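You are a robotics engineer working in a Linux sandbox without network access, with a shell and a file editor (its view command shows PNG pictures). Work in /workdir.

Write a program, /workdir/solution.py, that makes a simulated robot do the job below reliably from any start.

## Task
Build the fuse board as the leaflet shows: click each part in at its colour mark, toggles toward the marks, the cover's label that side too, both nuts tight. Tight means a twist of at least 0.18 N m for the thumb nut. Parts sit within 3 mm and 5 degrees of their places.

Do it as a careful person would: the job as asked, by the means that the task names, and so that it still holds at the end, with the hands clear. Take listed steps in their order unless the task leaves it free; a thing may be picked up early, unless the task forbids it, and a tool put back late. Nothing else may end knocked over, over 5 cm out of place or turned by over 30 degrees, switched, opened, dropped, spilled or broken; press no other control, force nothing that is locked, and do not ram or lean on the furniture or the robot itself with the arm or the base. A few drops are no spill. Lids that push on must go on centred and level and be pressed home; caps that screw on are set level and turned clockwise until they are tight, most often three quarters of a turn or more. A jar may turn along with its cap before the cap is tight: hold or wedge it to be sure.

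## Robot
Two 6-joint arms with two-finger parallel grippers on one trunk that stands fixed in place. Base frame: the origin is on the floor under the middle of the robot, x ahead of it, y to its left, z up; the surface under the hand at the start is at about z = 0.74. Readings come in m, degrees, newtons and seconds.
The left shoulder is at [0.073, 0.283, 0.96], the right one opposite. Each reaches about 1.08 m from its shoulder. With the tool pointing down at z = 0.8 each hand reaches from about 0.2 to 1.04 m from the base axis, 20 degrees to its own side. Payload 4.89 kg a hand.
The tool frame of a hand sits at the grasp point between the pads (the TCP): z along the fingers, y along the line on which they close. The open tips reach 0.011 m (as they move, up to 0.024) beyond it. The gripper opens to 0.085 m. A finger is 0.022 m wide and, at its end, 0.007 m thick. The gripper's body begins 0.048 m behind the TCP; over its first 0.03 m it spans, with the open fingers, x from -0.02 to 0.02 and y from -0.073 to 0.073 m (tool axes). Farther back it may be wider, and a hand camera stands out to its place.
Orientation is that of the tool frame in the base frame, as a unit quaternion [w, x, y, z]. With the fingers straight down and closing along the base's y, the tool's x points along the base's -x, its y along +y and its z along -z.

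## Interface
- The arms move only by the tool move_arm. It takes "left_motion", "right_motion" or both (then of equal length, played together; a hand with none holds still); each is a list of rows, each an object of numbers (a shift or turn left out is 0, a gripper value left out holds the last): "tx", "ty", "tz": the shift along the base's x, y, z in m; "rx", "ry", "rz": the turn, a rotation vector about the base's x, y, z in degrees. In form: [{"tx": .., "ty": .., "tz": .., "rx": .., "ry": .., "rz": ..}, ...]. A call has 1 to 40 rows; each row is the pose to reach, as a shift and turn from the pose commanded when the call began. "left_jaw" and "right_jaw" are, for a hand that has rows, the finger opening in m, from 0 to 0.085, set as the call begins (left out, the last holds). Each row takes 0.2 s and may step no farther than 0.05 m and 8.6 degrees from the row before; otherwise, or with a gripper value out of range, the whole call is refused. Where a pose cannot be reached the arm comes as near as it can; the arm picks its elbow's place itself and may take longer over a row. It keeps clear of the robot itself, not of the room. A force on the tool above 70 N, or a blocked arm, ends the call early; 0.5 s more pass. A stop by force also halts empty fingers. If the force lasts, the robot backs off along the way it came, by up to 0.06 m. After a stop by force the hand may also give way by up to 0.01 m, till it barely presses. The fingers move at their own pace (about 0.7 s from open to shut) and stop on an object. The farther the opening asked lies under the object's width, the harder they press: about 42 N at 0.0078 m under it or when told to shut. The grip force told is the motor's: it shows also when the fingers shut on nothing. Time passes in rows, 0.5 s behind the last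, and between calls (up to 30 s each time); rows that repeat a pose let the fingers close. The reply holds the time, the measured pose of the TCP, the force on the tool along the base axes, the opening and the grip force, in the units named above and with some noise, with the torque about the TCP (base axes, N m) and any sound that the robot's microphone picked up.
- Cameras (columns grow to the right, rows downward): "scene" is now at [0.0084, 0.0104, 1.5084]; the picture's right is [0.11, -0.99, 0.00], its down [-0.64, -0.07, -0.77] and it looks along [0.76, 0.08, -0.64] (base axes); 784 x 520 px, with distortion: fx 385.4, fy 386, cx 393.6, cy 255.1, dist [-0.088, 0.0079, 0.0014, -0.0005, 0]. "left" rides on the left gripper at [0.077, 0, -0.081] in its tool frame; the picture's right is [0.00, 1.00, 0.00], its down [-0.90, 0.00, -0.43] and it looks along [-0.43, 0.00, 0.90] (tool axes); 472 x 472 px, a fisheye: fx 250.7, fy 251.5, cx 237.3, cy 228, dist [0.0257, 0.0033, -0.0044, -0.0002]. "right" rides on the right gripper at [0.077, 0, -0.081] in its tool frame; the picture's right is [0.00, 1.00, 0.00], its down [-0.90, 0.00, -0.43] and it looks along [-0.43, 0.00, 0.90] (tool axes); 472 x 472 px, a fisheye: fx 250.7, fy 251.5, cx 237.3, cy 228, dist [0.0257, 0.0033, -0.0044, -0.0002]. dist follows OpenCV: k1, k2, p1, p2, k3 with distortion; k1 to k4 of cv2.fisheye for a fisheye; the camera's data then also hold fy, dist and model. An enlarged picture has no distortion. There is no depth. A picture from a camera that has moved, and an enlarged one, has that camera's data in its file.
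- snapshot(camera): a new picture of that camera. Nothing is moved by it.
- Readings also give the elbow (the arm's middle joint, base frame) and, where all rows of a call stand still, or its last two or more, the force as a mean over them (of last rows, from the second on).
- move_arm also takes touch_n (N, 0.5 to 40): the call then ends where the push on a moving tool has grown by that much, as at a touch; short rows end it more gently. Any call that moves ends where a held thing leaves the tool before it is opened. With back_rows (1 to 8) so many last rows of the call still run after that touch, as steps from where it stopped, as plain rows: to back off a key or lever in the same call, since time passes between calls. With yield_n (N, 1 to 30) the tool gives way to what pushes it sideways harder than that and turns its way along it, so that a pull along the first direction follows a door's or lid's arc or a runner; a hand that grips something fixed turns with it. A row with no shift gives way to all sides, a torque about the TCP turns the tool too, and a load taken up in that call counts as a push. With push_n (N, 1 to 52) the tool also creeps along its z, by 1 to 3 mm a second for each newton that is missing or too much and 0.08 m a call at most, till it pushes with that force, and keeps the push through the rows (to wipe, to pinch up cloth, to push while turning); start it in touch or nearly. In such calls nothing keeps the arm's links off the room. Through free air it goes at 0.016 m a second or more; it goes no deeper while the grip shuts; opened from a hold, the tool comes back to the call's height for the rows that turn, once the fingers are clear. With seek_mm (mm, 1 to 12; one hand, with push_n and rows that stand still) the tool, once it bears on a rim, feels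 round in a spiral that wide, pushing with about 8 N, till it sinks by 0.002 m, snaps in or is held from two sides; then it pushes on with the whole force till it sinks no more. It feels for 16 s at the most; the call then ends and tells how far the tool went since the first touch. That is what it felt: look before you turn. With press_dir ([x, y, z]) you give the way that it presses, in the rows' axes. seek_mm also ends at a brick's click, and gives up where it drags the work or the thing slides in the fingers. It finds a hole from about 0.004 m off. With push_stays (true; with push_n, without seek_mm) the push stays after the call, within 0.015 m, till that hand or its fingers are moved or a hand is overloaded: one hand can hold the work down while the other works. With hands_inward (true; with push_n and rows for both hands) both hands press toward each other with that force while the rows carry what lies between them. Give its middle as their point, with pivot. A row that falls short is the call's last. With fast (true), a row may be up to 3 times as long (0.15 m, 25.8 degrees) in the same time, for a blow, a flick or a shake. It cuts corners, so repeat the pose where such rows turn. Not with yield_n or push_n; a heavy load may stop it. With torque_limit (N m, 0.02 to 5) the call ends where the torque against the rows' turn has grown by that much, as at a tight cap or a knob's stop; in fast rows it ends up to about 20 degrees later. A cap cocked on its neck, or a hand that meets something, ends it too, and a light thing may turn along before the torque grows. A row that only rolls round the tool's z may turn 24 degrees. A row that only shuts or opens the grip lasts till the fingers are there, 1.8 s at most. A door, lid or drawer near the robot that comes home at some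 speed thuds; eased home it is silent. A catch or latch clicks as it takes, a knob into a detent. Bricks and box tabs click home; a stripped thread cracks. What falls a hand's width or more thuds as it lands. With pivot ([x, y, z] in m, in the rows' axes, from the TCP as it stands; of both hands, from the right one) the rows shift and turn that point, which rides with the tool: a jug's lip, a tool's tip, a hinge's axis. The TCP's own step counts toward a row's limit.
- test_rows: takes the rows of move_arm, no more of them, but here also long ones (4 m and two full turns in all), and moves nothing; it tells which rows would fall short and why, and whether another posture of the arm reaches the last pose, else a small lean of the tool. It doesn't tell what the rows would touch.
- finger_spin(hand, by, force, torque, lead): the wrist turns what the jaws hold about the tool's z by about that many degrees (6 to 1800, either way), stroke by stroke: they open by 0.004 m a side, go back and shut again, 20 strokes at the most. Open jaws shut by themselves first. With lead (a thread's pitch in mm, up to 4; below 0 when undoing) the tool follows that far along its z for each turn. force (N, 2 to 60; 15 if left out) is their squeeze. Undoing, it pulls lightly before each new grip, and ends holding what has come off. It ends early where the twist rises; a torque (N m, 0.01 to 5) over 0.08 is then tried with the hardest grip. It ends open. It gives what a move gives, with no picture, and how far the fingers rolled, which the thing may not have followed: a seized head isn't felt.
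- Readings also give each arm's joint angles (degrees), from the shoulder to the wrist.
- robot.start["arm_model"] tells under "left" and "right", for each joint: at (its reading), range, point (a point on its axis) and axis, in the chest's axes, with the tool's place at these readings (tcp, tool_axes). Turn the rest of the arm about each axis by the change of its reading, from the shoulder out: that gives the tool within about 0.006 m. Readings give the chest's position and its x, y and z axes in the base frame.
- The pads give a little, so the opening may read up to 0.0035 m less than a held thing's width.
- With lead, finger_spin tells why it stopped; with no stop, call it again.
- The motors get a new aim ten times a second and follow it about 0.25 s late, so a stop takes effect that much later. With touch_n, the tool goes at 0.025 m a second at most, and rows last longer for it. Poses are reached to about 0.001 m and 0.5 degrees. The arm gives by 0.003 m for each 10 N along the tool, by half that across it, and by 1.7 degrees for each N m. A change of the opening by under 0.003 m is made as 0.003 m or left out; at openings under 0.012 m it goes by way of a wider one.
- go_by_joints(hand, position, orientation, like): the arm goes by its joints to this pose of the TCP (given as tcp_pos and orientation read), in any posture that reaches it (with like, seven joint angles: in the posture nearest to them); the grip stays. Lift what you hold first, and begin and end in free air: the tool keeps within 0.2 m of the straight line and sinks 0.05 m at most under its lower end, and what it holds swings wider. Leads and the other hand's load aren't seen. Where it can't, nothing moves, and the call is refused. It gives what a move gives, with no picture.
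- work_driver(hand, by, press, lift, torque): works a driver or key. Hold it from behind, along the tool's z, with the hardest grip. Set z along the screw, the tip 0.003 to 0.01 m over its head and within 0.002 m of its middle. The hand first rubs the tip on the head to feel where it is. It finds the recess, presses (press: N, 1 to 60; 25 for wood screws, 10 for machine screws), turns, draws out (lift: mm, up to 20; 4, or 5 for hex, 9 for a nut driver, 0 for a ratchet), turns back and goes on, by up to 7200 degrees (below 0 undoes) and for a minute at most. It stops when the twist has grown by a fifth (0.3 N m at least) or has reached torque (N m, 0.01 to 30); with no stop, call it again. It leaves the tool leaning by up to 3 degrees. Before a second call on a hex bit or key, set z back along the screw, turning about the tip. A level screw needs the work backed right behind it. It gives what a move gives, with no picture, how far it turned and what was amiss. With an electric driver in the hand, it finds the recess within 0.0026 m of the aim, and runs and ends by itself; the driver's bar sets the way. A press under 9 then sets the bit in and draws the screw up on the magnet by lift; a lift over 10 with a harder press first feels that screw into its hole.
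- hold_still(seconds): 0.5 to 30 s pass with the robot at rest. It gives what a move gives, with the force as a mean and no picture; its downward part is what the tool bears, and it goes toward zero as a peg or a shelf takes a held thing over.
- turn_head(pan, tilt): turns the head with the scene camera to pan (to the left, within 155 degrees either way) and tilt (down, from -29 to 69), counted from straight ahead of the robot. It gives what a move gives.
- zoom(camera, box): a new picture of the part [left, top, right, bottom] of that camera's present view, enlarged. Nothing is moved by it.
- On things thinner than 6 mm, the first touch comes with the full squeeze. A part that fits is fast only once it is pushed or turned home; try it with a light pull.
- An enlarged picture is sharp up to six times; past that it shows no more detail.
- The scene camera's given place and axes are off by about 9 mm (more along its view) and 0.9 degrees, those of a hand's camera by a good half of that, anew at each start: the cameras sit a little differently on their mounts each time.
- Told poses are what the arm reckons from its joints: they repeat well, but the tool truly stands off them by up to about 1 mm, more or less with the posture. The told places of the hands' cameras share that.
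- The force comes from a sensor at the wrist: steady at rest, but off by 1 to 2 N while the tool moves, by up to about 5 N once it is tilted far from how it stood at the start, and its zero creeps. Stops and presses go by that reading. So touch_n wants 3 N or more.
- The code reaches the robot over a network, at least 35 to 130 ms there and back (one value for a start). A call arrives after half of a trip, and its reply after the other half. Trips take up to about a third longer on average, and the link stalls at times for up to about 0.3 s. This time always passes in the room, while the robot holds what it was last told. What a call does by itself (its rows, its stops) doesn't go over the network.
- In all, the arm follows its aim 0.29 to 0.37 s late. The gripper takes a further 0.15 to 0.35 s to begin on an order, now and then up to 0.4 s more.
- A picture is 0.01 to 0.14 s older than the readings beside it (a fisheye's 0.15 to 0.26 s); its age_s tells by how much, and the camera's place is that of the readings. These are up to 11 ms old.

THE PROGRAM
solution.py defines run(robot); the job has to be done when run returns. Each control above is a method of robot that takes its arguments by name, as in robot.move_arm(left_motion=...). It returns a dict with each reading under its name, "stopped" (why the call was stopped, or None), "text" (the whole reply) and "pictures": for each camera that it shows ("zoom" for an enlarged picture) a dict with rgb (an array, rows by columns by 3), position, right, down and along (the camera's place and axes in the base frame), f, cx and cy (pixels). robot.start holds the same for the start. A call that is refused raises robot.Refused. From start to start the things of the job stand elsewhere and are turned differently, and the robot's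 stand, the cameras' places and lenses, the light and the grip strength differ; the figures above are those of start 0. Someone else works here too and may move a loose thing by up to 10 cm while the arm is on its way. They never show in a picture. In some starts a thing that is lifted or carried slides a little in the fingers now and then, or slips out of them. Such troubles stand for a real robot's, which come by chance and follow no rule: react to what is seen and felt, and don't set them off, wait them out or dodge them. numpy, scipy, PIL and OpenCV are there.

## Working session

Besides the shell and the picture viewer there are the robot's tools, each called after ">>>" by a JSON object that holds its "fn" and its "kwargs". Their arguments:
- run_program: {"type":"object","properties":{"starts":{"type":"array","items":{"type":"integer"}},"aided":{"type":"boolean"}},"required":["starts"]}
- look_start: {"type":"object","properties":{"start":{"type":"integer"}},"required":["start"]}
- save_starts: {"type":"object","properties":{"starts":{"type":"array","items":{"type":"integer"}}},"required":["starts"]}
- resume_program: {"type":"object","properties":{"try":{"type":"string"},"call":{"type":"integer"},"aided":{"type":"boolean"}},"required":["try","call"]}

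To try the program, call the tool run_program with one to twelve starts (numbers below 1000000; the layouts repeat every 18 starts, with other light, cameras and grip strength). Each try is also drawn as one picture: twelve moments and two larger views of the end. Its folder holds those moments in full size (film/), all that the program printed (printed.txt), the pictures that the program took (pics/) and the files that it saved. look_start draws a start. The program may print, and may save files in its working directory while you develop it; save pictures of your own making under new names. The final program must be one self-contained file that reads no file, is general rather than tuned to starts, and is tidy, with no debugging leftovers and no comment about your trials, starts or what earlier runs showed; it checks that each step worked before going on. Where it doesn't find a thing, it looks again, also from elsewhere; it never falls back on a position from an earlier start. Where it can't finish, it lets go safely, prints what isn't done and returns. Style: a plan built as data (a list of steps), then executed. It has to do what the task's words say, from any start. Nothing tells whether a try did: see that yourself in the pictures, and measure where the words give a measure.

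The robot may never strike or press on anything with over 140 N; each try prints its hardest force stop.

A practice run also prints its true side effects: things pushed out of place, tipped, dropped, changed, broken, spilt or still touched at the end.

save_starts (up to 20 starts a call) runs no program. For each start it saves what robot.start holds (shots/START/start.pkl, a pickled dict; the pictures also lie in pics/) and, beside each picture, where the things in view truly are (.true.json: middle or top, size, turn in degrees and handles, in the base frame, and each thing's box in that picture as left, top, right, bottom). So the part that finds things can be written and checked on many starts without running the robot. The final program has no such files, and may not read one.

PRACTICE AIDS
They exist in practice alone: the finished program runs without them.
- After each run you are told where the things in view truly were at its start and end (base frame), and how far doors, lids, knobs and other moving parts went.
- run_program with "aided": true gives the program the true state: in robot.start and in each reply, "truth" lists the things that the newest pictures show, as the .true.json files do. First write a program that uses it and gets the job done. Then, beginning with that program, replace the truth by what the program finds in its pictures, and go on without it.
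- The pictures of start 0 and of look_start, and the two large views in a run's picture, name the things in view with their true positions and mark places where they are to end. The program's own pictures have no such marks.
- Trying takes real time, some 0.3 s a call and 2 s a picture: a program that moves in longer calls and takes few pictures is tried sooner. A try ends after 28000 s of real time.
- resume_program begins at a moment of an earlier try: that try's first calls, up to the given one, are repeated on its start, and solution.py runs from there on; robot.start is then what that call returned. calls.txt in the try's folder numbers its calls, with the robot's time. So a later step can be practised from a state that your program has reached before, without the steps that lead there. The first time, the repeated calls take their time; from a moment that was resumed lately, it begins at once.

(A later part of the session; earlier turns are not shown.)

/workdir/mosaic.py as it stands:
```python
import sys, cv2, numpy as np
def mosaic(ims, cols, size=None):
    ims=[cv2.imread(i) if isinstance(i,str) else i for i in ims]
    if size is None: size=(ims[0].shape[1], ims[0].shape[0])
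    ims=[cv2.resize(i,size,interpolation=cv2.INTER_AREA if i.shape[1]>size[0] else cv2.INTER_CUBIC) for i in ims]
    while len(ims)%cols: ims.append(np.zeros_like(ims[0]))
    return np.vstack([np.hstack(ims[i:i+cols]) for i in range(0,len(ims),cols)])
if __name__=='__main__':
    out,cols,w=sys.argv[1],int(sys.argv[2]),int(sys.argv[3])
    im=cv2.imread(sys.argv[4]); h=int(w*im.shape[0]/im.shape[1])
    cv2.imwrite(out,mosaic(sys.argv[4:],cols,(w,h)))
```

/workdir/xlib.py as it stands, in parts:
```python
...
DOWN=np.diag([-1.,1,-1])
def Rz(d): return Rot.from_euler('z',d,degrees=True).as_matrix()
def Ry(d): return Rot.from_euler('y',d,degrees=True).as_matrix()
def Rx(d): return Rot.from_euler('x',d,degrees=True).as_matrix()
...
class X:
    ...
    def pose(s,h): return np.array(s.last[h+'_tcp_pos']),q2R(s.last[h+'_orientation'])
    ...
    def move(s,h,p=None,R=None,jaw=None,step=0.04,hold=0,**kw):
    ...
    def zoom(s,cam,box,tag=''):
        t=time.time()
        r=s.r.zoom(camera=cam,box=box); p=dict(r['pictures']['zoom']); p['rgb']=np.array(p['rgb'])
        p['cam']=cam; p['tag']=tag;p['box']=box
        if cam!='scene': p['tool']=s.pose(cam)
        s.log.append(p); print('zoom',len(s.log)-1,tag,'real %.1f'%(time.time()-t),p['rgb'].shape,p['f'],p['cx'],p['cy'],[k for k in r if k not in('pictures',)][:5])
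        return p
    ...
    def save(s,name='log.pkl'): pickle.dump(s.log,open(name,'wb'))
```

View /workdir/v/a.png

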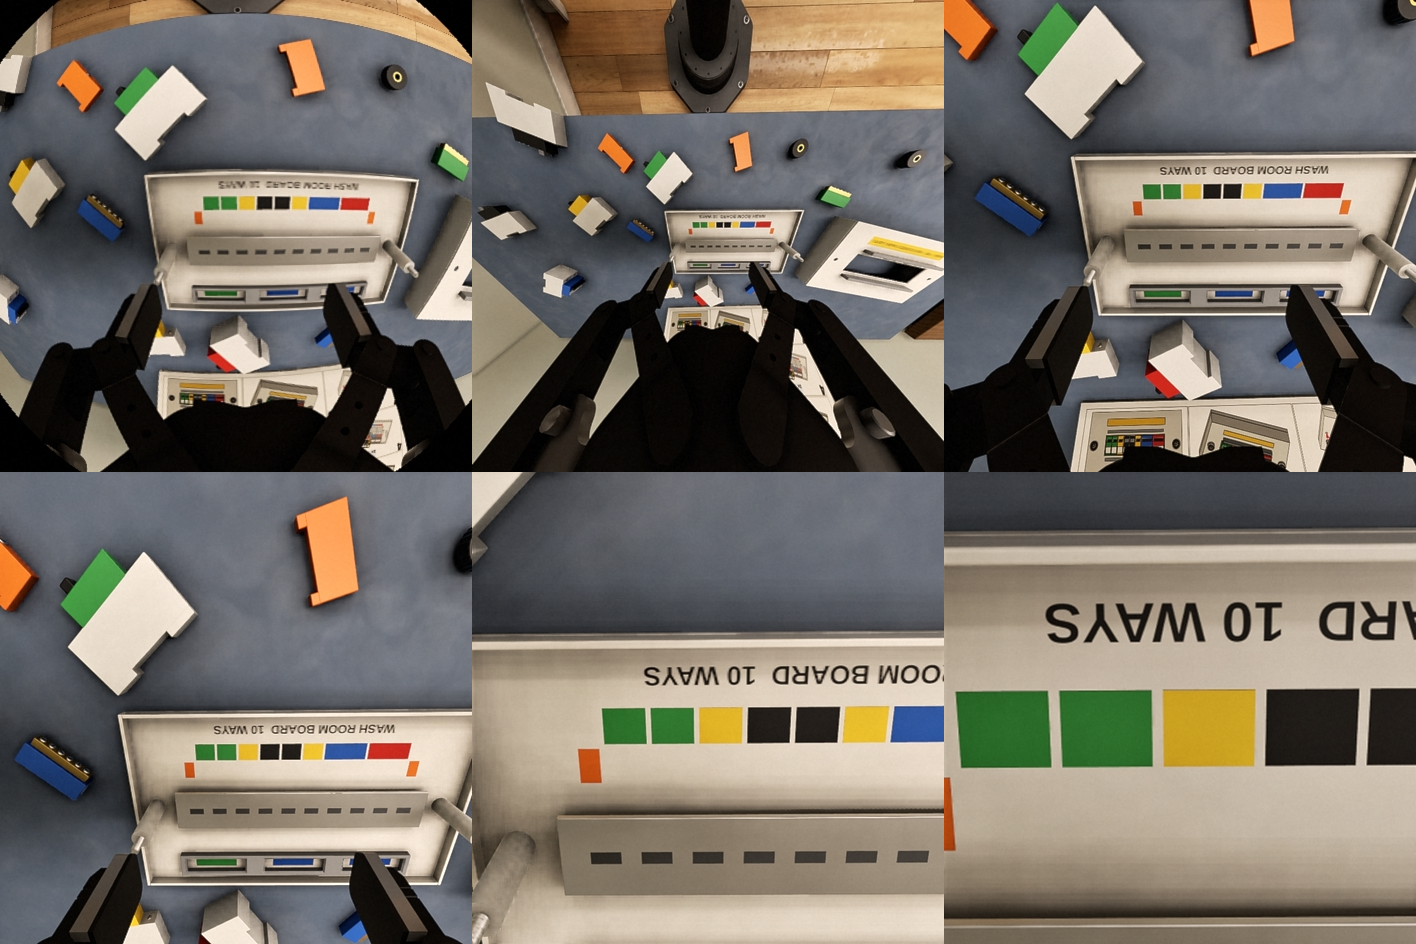

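```bash
cd /workdir; cat >> xlib.py <<'E'

CAMP=np.array([0.077,0,-0.081]); CAMA=np.array([-0.4308,0,0.9024]); CAMD=np.array([-0.9024,0,-0.4308])
def view_pose(target,dist,yaw,tilt=0,side=0):
    R=Rz(yaw)@Ry(tilt)@Rx(side)@DOWN
    return np.array(target)-R@(CAMP+dist*CAMA),R
def fish_box(x,cam,pt,half):
    p,R=x.pose(cam); c=p+R@CAMP
    M=np.array([R@[0,1,0],R@CAMD,R@CAMA]); v=M@(np.array(pt)-c)
    k=x.r.start['pictures'][cam]
    r=np.hypot(v[0],v[1]); th=np.arctan2(r,v[2]); u=k['cx']+k['f']*th*v[0]/max(r,1e-9); w=k['cy']+k['f']*th*v[1]/max(r,1e-9)
    h=k['f']*half/np.linalg.norm(v)
    return [int(max(0,u-h)),int(max(0,w-h)),int(min(472,u+h)),int(min(472,w+h))]
E
cat > solution.py <<'E'
import sys; sys.path.insert(0,'/workdir')
from xlib import *
def run(robot):
    x=X(robot)
    print({k:v for k,v in robot.start['pictures']['right'].items() if k!='rgb'})
    B=np.array([0.76,0.035,0.75])
    x.move('left',[0.55,0.5,1.0])
    for yaw,tilt,dist in((0,0,.27),(0,25,.27),(0,-20,.27),(50,0,.27),(90,0,.27),(90,25,.27),(140,0,.27),(0,0,.3),(-60,0,.27),(-90,-10,.27),(-130,0,.27)):
        p,R=view_pose(B,dist,yaw,tilt)
        x.move('right',p,R,hold=2)
        x.zoom('right',fish_box(x,'right',B,0.14),'board')
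        for dy in(-0.09,0,0.09):
            x.zoom('right',fish_box(x,'right',B+[0,dy,0],0.065),'board')
    x.move('right',[0.6,-0.1,0.95],DOWN)
    for name,P,half in(('green',[0.618,-0.084,0.749],0.055),('stop',[0.586,0.055,0.745],0.035),('nut',[0.582,0.151,0.748],0.025),('bar',[0.73,-0.157,0.747],0.04),('trip',[0.885,-0.409,0.758],0.06)):
        for yaw,tilt in((0,25),(0,-15),(80,-15),(0,0),(-80,-15),(-150,-10),(-70,25)):
            p,R=view_pose(P,0.21,yaw,tilt)
            x.move('right',p,R,hold=2)
            x.zoom('right',fish_box(x,'right',P,half),name)
    x.move('right',[0.5,-0.4,1.0],DOWN)
    C=np.array([0.817,0.399,0.79])
    for yaw,tilt,dist in((0,0,.27),(0,25,.27),(0,-20,.27),(70,0,.27),(120,0,.27),(0,0,.3),(-60,0,.27),(-100,-10,.27)):
        p,R=view_pose(C,dist,yaw,tilt)
        x.move('left',p,R,hold=2)
        x.zoom('left',fish_box(x,'left',C,0.16),'cover')
        for dy in(-0.09,0.09):
            x.zoom('left',fish_box(x,'left',C+[0.23*dy,dy,0],0.08),'cover')
    x.save()
E
```

```text
(no output)
```

>>> {"fn": "run_program", "kwargs": {"starts": [0]}}

```text
start 0: the program ran to its end; ended at 163 s after 160 calls; force stops 0; side effects: none; picture: runs/004_start0/film.png
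truly, at the start (base frame, m): fuse board cover middle [0.817, 0.399, 0.769], turned -103.0 degrees; main switch middle [0.925, -0.013, 0.758], turned -56.0 degrees; trip switch middle [0.885, -0.409, 0.758], turned 57.0 degrees; yellow breaker middle [0.919, -0.131, 0.749], turned -169.0 degrees; black breaker middle [0.703, -0.459, 0.749], turned -164.0 degrees; black breaker middle [0.55, -0.288, 0.749], turned -144.0 degrees; yellow breaker middle [0.687, -0.257, 0.749], turned -144.0 degrees; green breaker middle [1.028, -0.231, 0.749], turned 89.0 degrees; green breaker middle [0.618, -0.084, 0.749], turned -138.0 degrees; end stop middle [0.586, -0.165, 0.745], turned 130.0 degrees; thumb nut middle [0.599, 0.352, 0.748], turned -37.0 degrees; end stop middle [0.586, 0.055, 0.745], turned 107.0 degrees; thumb nut middle [0.582, 0.151, 0.748], turned 35.0 degrees; neutral bar middle [0.912, 0.134, 0.747], turned 145.0 degrees; neutral bar middle [0.73, -0.157, 0.747], turned -134.0 degrees; earth bar middle [0.661, 0.25, 0.747], turned -107.0 degrees
truly, at the end (base frame, m): fuse board cover middle [0.817, 0.399, 0.769], turned -103.0 degrees; main switch middle [0.925, -0.013, 0.758], turned -56.0 degrees; trip switch middle [0.885, -0.409, 0.758], turned 57.0 degrees; yellow breaker middle [0.919, -0.131, 0.749], turned -169.0 degrees; black breaker middle [0.703, -0.459, 0.749], turned -164.0 degrees; black breaker middle [0.55, -0.288, 0.749], turned -144.0 degrees; yellow breaker middle [0.687, -0.257, 0.749], turned -144.0 degrees; green breaker middle [1.028, -0.231, 0.749], turned 89.0 degrees; green breaker middle [0.618, -0.084, 0.749], turned -138.0 degrees; end stop middle [0.586, -0.165, 0.745], turned 130.0 degrees; thumb nut middle [0.599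, 0.352, 0.748], turned -37.0 degrees; end stop middle [0.586, 0.055, 0.745], turned 107.0 degrees; thumb nut middle [0.582, 0.151, 0.748], turned 35.0 degrees; neutral bar middle [0.912, 0.134, 0.747], turned 145.0 degrees; neutral bar middle [0.73, -0.157, 0.747], turned -134.0 degrees; earth bar middle [0.661, 0.25, 0.747], turned -107.0 degrees
has an f, cx and cy of its own']
move left n 10 real 1.6 t 150.9 at [0.7972 0.3626 0.9525] err [-6.4  0.5 -0.1] 2.13 F [-0.1, 0.3, 0.4] open 0.0851 None []
zoom 88 cover real 0.6 (472, 472, 3) 304.6 248.9 246.1 ['stopped', 'text', '1.21 times; it has an f, cx and cy of its own']
zoom 89 cover real 0.5 (472, 472, 3) 563.9 292.4 489.8 ['stopped', 'text', '2.25 times; it has an f, cx and cy of its own']
zoom 90 cover real 0.5 (472, 472, 3) 859.3 223.2 10.9 ['stopped', 'text', '3.43 times; it has an f, cx and cy of its own']
move left n 7 real 1.3 t 153.5 at [0.8304 0.3655 0.9524] err [-6.3  0.5 -0.2] 2.07 F [0.4, 0.7, 0.1] open 0.0851 None []
zoom 91 cover real 0.8 (472, 472, 3) 297.4 247.8 254.1 ['stopped', 'text', '1.19 times; it has an f, cx and cy of its own']
zoom 92 cover real 0.7 (472, 472, 3) 595.2 57.7 448.3 ['stopped', 'text', '2.37 times; it has an f, cx and cy of its own']
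zoom 93 cover real 0.6 (472, 472, 3) 803.1 445.8 82.8 ['stopped', 'text', '3.20 times; it has an f, cx and cy of its own']
move left n 15 real 2.1 t 157.7 at [0.7584 0.3994 0.9792] err [-6.4  0.4 -0.5] 2.19 F [0.3, 0.4, 0.2] open 0.0851 None []
zoom 94 cover real 0.9 (472, 472, 3) 364.8 236.5 239.0 ['stopped', 'text', '1.46 times; it has an f, cx and cy of its own']
zoom 95 cover real 0.6 (472, 472, 3) 776.4 500.4 298.4 ['stopped', 'text', '3.10 times; it has an f, cx and cy of its own']
zoom 96 cover real 0.6 (472, 472, 3) 837.7 -29.4 185.3 ['stopped', 'text', '3.34 times; it has an f, cx and cy of its own']
move left n 8 real 1.4 t 160.5 at [0.7914 0.4339 0.9519] err [-5.9  0.9 -0.7] 2.33 F [-0.3, 0.1, 0.4] open 0.0851 None []
zoom 97 cover real 0.6 (472, 472, 3) 306.6 227.1 242.0 ['stopped', 'text', '1.22 times; it has an f, cx and cy of its own']
zoom 98 cover real 0.6 (472, 472, 3) 816.5 413.1 65.5 ['stopped', 'text', '3.26 times; it has an f, cx and cy of its own']
zoom 99 cover real 0.7 (472, 472, 3) 597.1 29.7 429.2 ['stopped', 'text', '2.38 times; it has an f, cx and cy of its own']
move left n 6 real 1.0 t 162.9 at [0.8225 0.4652 0.9428] err [-6.1  0.3 -0.5] 2.32 F [-0.4, 0.1, 0.2] open 0.0851 None []
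zoom 100 cover real 0.7 (472, 472, 3) 300.0 224.0 250.1 ['stopped', 'text', '1.20 times; it has an f, cx and cy of its own']
zoom 101 cover real 0.6 (472, 472, 3) 894.7 232.8 43.5 ['stopped', 'text', '3.57 times; it has an f, cx and cy of its own']
zoom 102 cover real 0.6 (472, 472, 3) 523.1 200.6 476.0 ['stopped', 'text', '2.09 times; it has an f, cx and cy of its own']
```

```bash
cd /workdir; grep '^move' runs/004_start0/printed.txt | cut -c1-130 | awk 'NR<16 || NR%4==0'; python3 - <<'E'
import pickle,cv2
from mosaic import mosaic
L=pickle.load(open('runs/004_start0/log.pkl','rb'))
g=lambda ii:[L[i]['rgb'][...,::-1] for i in ii]
cv2.imwrite('v/a.png',mosaic(g([0,1,2,3,4,5,6,7,24,25,26,27]),4))
cv2.imwrite('v/b.png',mosaic(g([44,45,46,48,49,51,52,53,58,59,65,66,67,69,72,73]),4))
E
```

```text
move left n 5 real 1.0 t 1.7 at [0.5499 0.5005 0.9998] err [-0.1  0.5 -0.2] 0.26 F [-0.2, -0.1, -0.1] open 0.0851 None []
move right n 8 real 1.4 t 4.3 at [0.7203 0.0355 0.9123] err [-0.4  0.5 -0.3] 0.00 F [-0.3, 0.3, 0.0] open 0.0851 None []
move right n 4 real 0.9 t 5.8 at [0.7667 0.0351 0.9127] err [-26.4   0.1  -1.3] 9.26 F [-0.8, -0.6, -0.2] open 0.0851 None []
move right n 6 real 1.5 t 8.4 at [0.6406 0.0341 0.8884] err [-26.8  -0.9  -1. ] 8.96 F [0.7, 1.5, 0.1] open 0.0851 None []
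move right n 7 real 1.3 t 11.1 at [0.7079 0.0041 0.9118] err [-26.8  -0.8  -0.8] 9.03 F [0.1, 0.2, -0.2] open 0.0851 None []
move right n 5 real 1.3 t 13.3 at [ 0.7332 -0.0047  0.9114] err [-26.8  -0.4  -1.2] 9.09 F [-0.8, 0.7, -0.1] open 0.0851 None []
move right n 4 real 1.0 t 15.4 at [0.7329 0.068  0.9131] err [-27.1  -0.1  -0.9] 8.98 F [0.5, 0.1, 1.0] open 0.0851 None []
move right n 7 real 1.2 t 18.0 at [0.7632 0.0092 0.912 ] err [-26.9  -0.5  -0.6] 9.18 F [-0.7, 0.1, -0.5] open 0.0851 None []
move right n 18 real 2.4 t 22.8 at [0.681  0.0343 0.939 ] err [-26.8  -0.7  -0.7] 9.07 F [0.1, 0.7, -0.1] open 0.0851 None []
move right n 8 real 1.2 t 25.7 at [0.7137 0.0683 0.9119] err [-26.6  -0.7  -0.7] 9.09 F [-0.5, 0.3, 0.7] open 0.0851 None []
move right n 4 real 1.0 t 27.7 at [0.7336 0.1018 0.9019] err [-26.4  -0.2  -1.4] 9.30 F [0.1, 0.8, 1.6] open 0.0851 None []
move right n 6 real 1.4 t 30.1 at [0.7582 0.0642 0.9117] err [-27.1  -0.9  -0.9] 9.08 F [-0.4, 0.1, 0.3] open 0.0851 None []
move right n 17 real 2.5 t 34.4 at [ 0.5731 -0.1002  0.949 ] err [-26.9  -0.2  -1. ] 9.18 F [0.2, 0.4, -0.3] open 0.0851 None []
move right n 4 real 1.4 t 36.2 at [ 0.6246 -0.0845  0.8517] err [-27.   -0.5  -1.3] 9.26 F [-0.5, -0.8, 0.2] open 0.0851 None []
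move right n 6 real 1.1 t 38.5 at [ 0.5499 -0.0846  0.8492] err [-27.   -0.6  -1.1] 9.13 F [0.5, 0.8, 0.4] open 0.0851 None []
move right n 10 real 1.6 t 41.6 at [ 0.5838 -0.1247  0.8495] err [-27.1  -0.2  -0.8] 9.16 F [-0.6, -0.3, -1.5] open 0.0851 None []
move right n 11 real 1.9 t 54.4 at [ 0.6025 -0.1164  0.8521] err [-27.   -0.8  -0.9] 9.18 F [-0.6, 0.3, -1.3] open 0.0851 None []
move right n 11 real 1.7 t 66.0 at [0.5456 0.0545 0.8525] err [-26.9  -0.5  -1. ] 8.95 F [0.1, 0.2, 0.2] open 0.0851 None []
move right n 9 real 1.5 t 78.0 at [0.5847 0.1531 0.851 ] err [-30.9   2.1  -1. ] 12.74 F [-0.6, -0.7, -0.3] open 0.0851 None []
move right n 11 real 1.7 t 90.0 at [0.5444 0.1931 0.8485] err [-30.5   1.6  -0.8] 12.65 F [0.2, 0.4, 1.7] open 0.0851 None []
move right n 6 real 1.3 t 101.1 at [ 0.6564 -0.1536  0.8467] err [-32.5   3.4  -1.6] 17.72 F [0.6, 0.5, -0.3] open 0.0851 None []
move right n 9 real 1.8 t 113.7 at [ 0.7251 -0.1384  0.8496] err [-32.7   2.5  -1.9] 17.50 F [-1.0, -0.5, 0.6] open 0.0851 None []
move right n 10 real 1.5 t 125.2 at [ 0.8453 -0.4464  0.8574] err [-32.6   3.1  -1.9] 17.25 F [-0.5, -0.5, -1.3] open 0.0851 None 
move right n 11 real 1.4 t 138.0 at [ 0.8637 -0.4376  0.8607] err [-32.8   3.   -1.3] 17.69 F [-0.2, -0.1, -0.9] open 0.0851 None 
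move left n 6 real 1.5 t 147.7 at [0.7179 0.3994 0.9292] err [-6.5  0.4 -0.2] 2.01 F [0.6, 0.7, -0.4] open 0.0851 None []
move left n 8 real 1.4 t 160.5 at [0.7914 0.4339 0.9519] err [-5.9  0.9 -0.7] 2.33 F [-0.3, 0.1, 0.4] open 0.0851 None []
```

View /workdir/v/a.png

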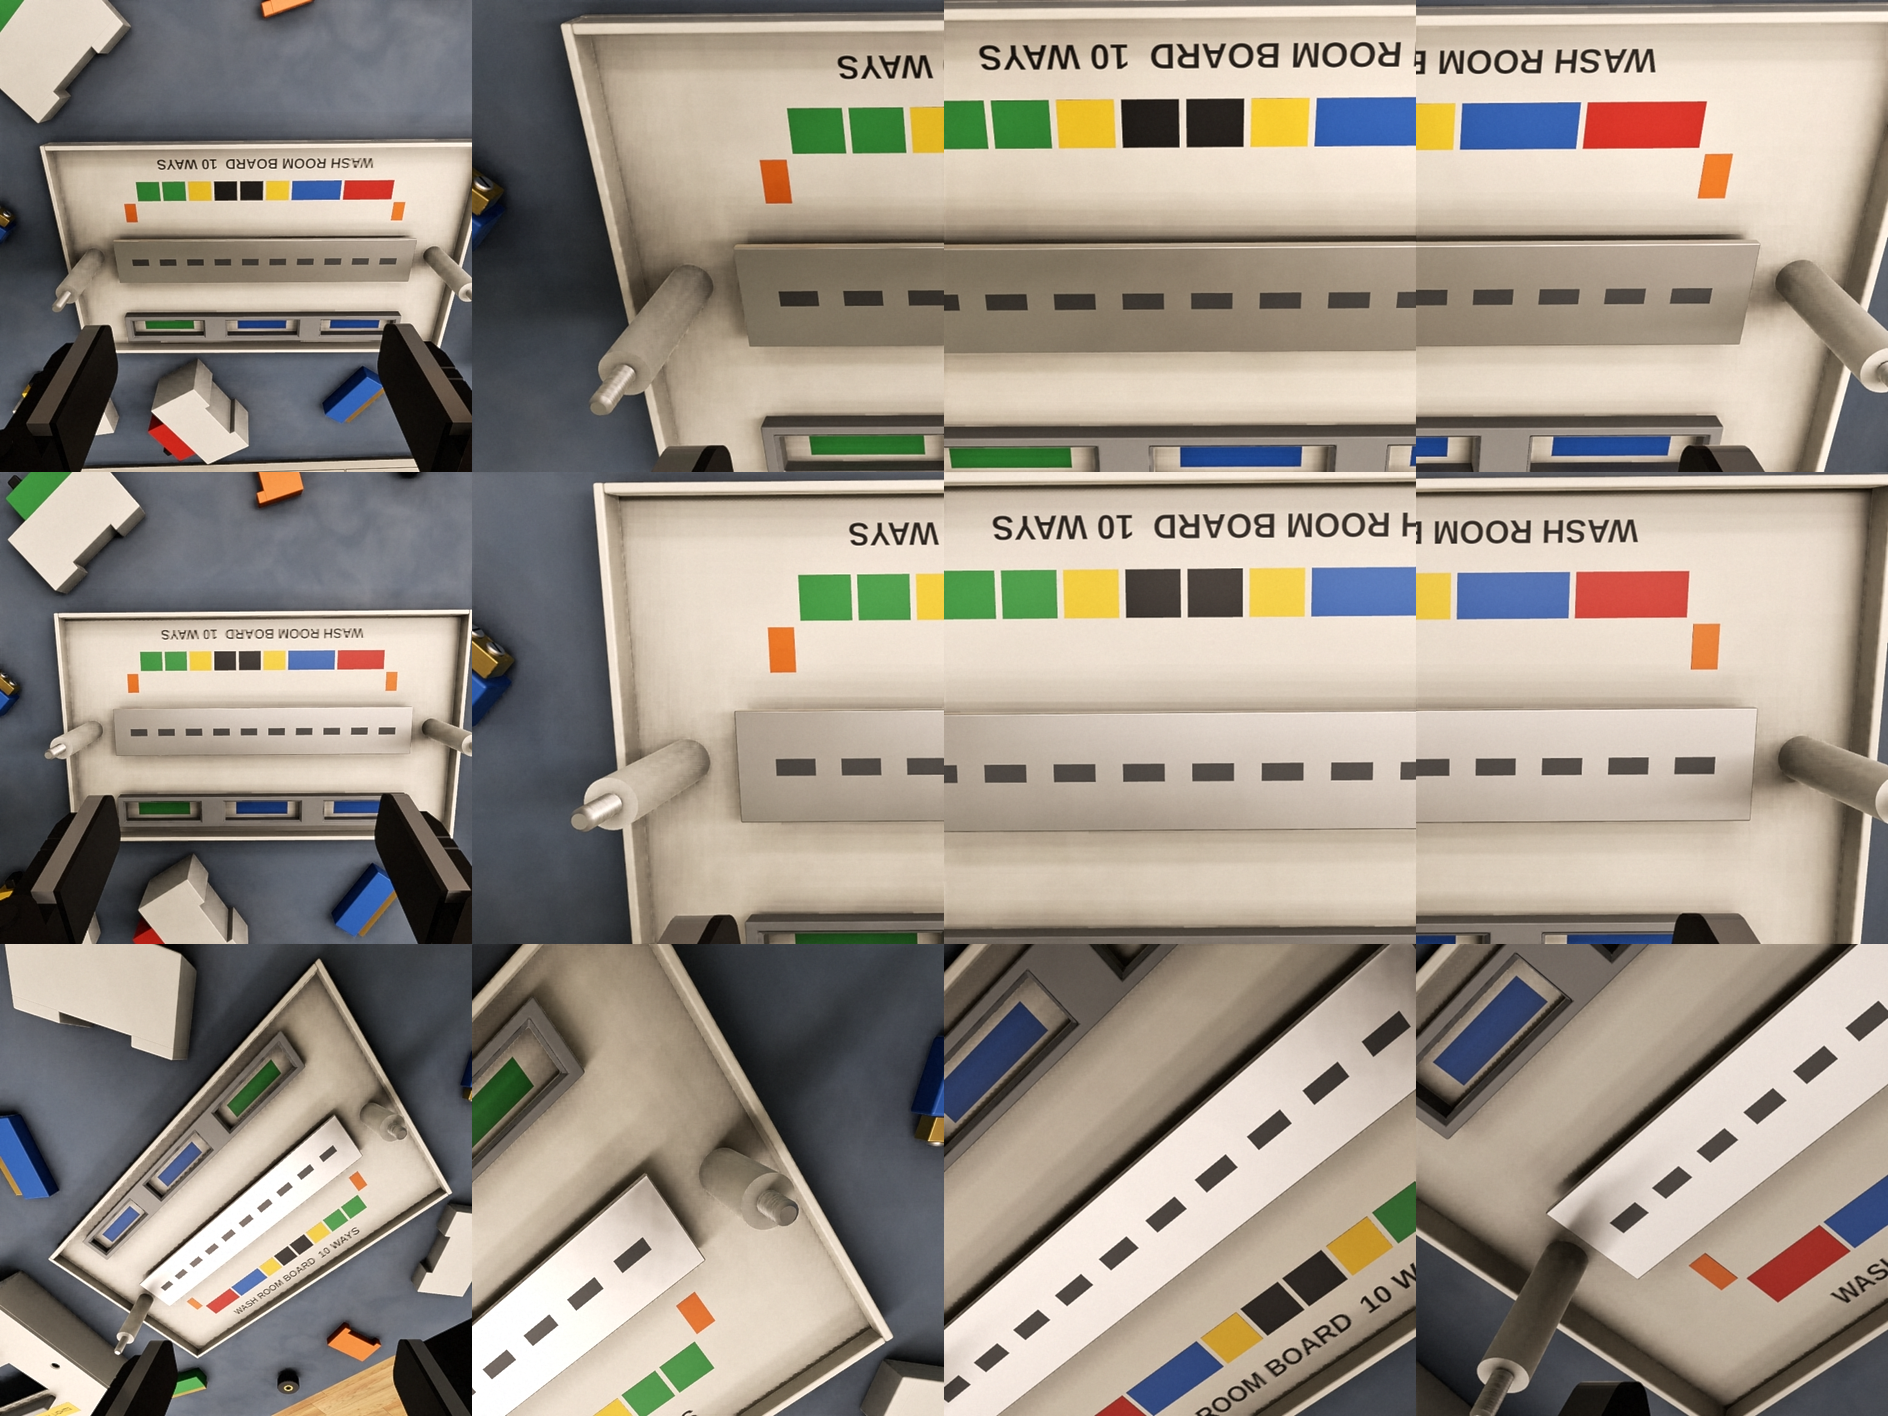

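View /workdir/v/b.png

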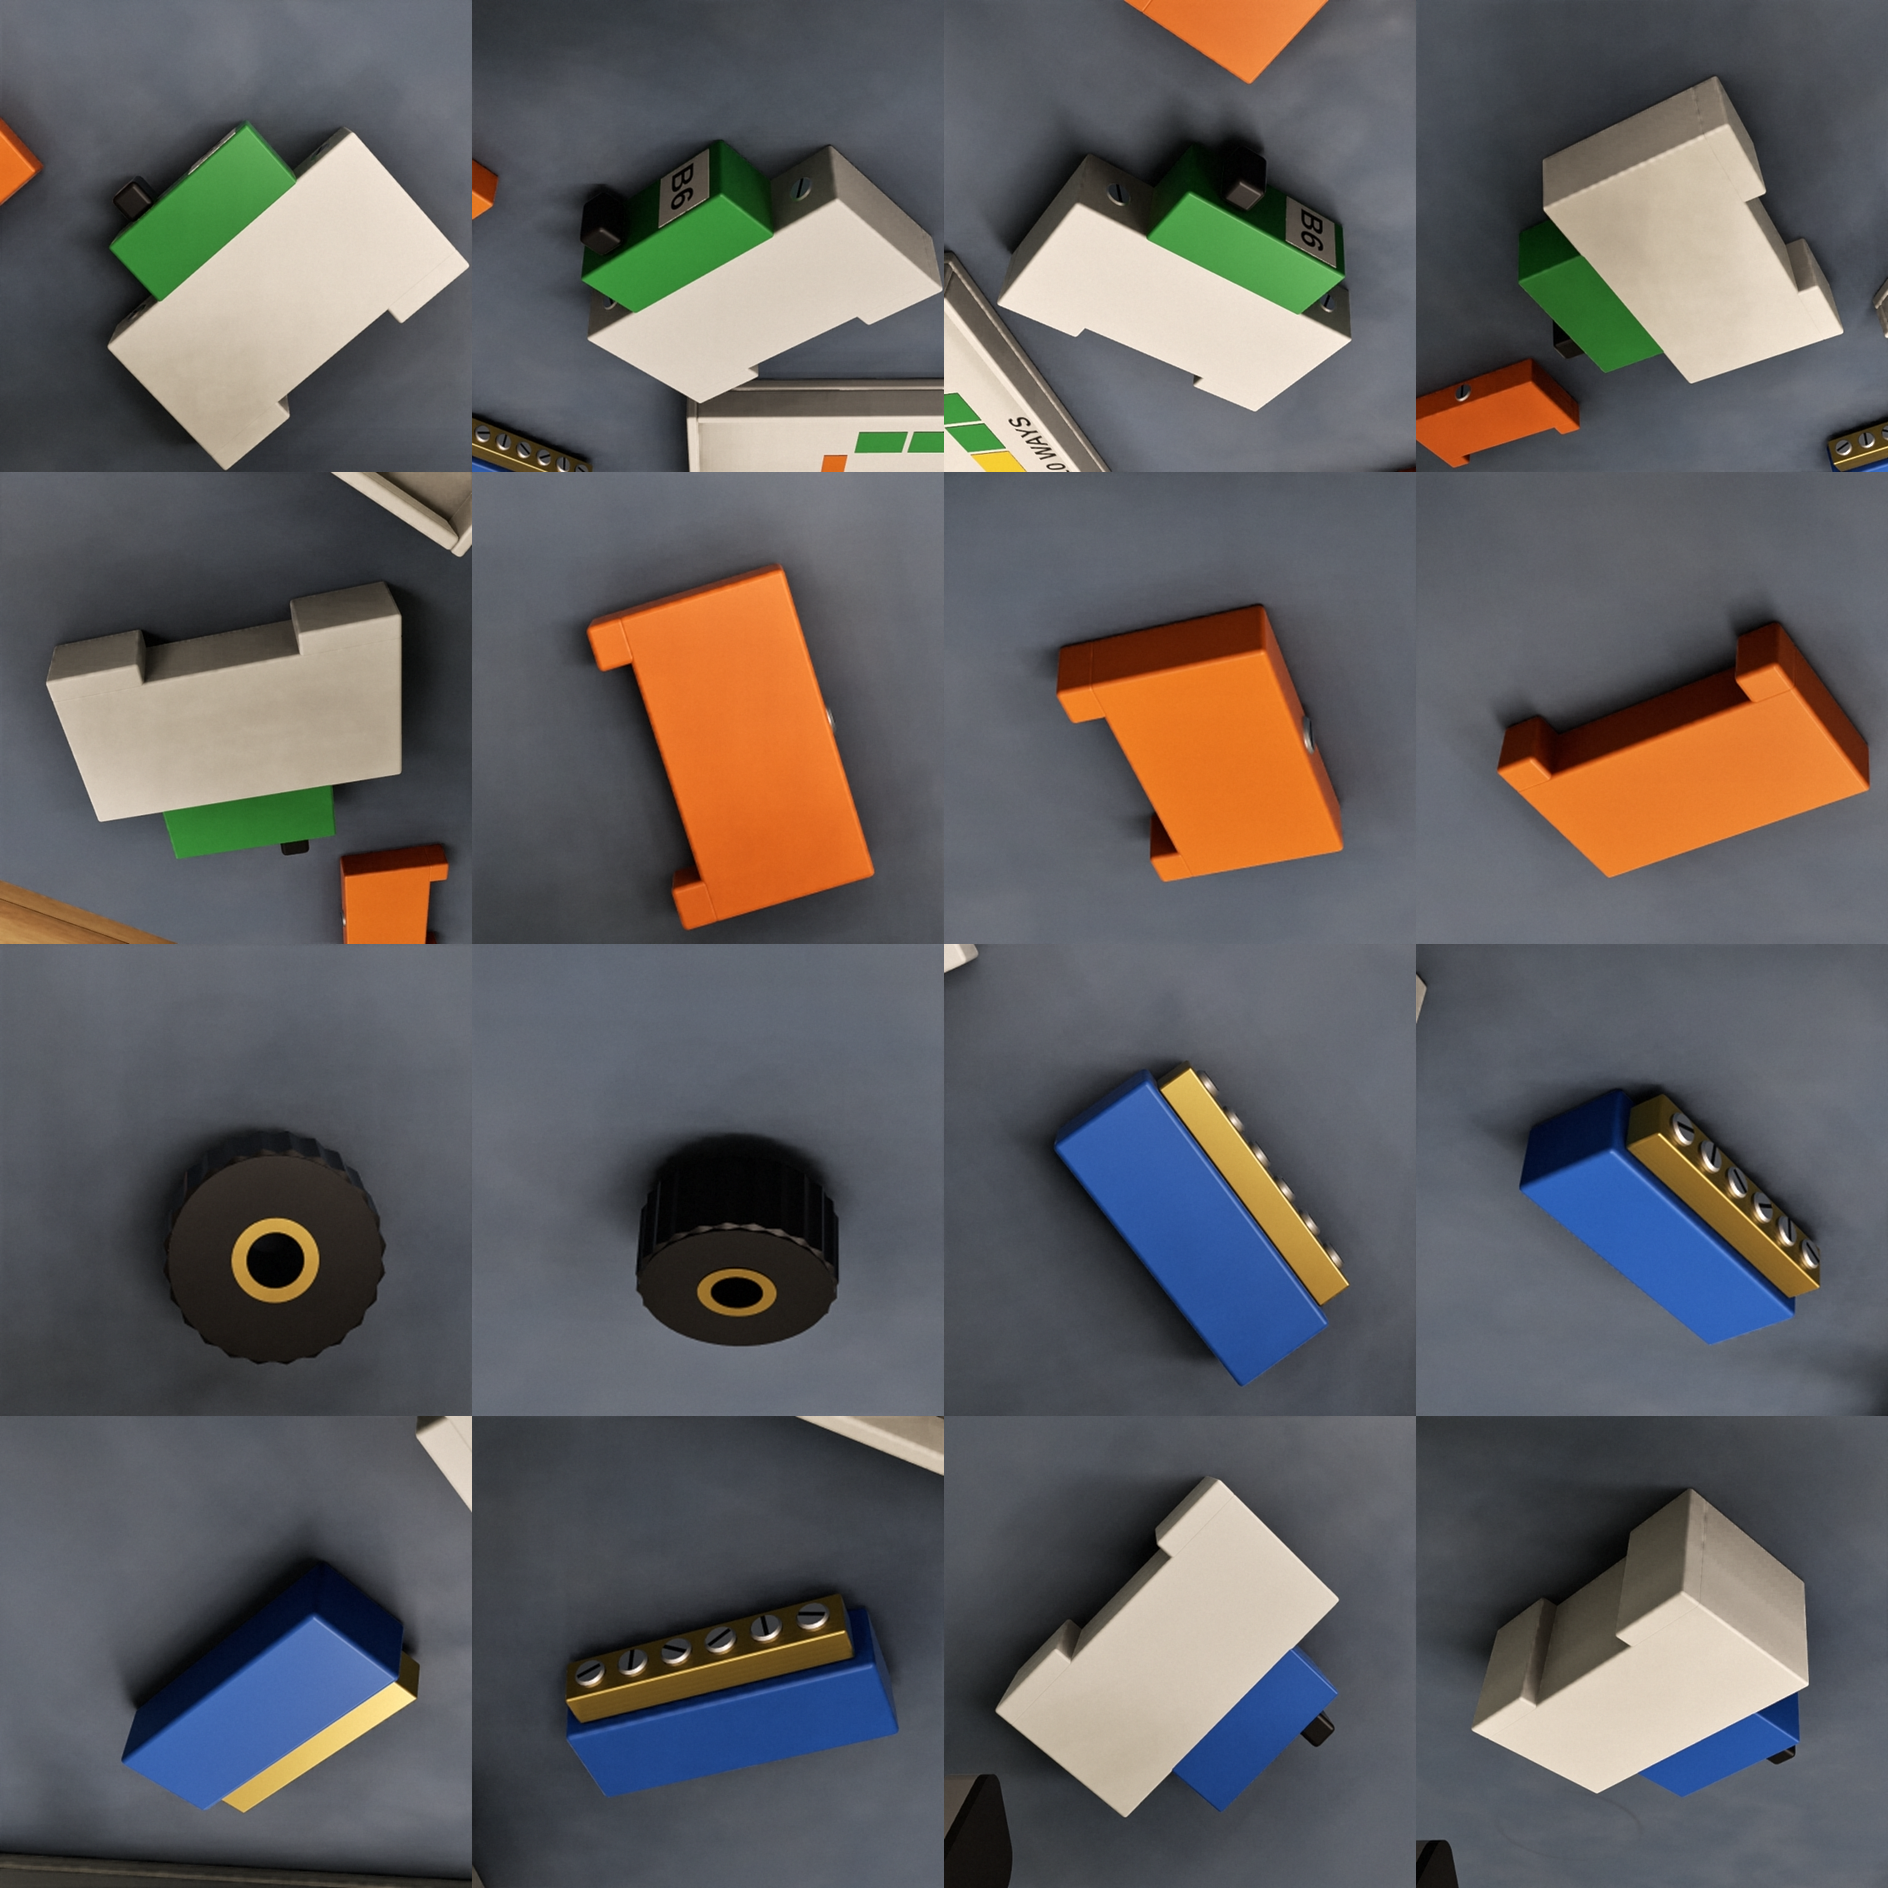

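```bash
cd /workdir; cat > meas.py <<'E'
import pickle,cv2,numpy as np
from scipy.spatial.transform import Rotation as Rot
from scipy.ndimage import map_coordinates, gaussian_filter
from scipy.optimize import least_squares
from mosaic import mosaic
def camRp(p,c=np.zeros(9)):
    R=np.array([p['right'],p['down'],p['along']]).T
    u,_,vt=np.linalg.svd(R); R=u@vt
    return R@Rot.from_rotvec(c[3:6]).as_matrix(), np.array(p['position'])+R@c[:3]
def proj(p,P,c=np.zeros(9)):
    R,t=camRp(p,c); v=(P-t)@R
    return np.stack([p['cx']+p['f']*(1+c[6])*v[...,0]/v[...,2],p['cy']+p['f']*(1+c[7])*v[...,1]/v[...,2]],-1)
def ortho(p,T,xr,yr,z,res,c=np.zeros(9)):
    xs=np.arange(xr[0],xr[1],res); ys=np.arange(yr[1],yr[0],-res)
    X,Y=np.meshgrid(xs,ys); P=np.stack([X,Y,np.full_like(X,z)],-1)@T[:3,:3].T+T[:3,3]
    uv=proj(p,P,c).astype(np.float32)
    return cv2.remap(p['rgb'],uv[...,0],uv[...,1],cv2.INTER_CUBIC)
def grid(im,xr,yr,res,step=0.01):
    im=im.copy()
    for x in np.arange(np.ceil(xr[0]/step)*step,xr[1],step):
        u=int(round((x-xr[0])/res)); im[::4,min(u,im.shape[1]-1)]=(255,0,255); cv2.putText(im,'%d'%round(x*1e3),(u-10,10),0,.33,(255,255,0))
    for y in np.arange(np.ceil(yr[0]/step)*step,yr[1],step):
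        v=int(round((yr[1]-y)/res)); im[min(v,im.shape[0]-1),::4]=(255,0,255); cv2.putText(im,'%d'%round(y*1e3),(0,v),0,.33,(255,255,0))
    return im
def Tm(p,rv):
    T=np.eye(4);T[:3,:3]=Rot.from_rotvec(rv).as_matrix();T[:3,3]=p;return T
E
python3 - <<'E'
from meas import *
L=pickle.load(open('runs/004_start0/log.pkl','rb'))
T=Tm([0.762,0.02,0.74],[0,0,-np.pi/2])
ims=[grid(ortho(L[i],T,(-.17,.17),(-.1,.1),0.006,.0003),(-.17,.17),(-.1,.1),.0003)[...,::-1] for i in(4,20)]
cv2.imwrite('v/a.png',np.vstack(ims))
E
```

```text
(no output)
```

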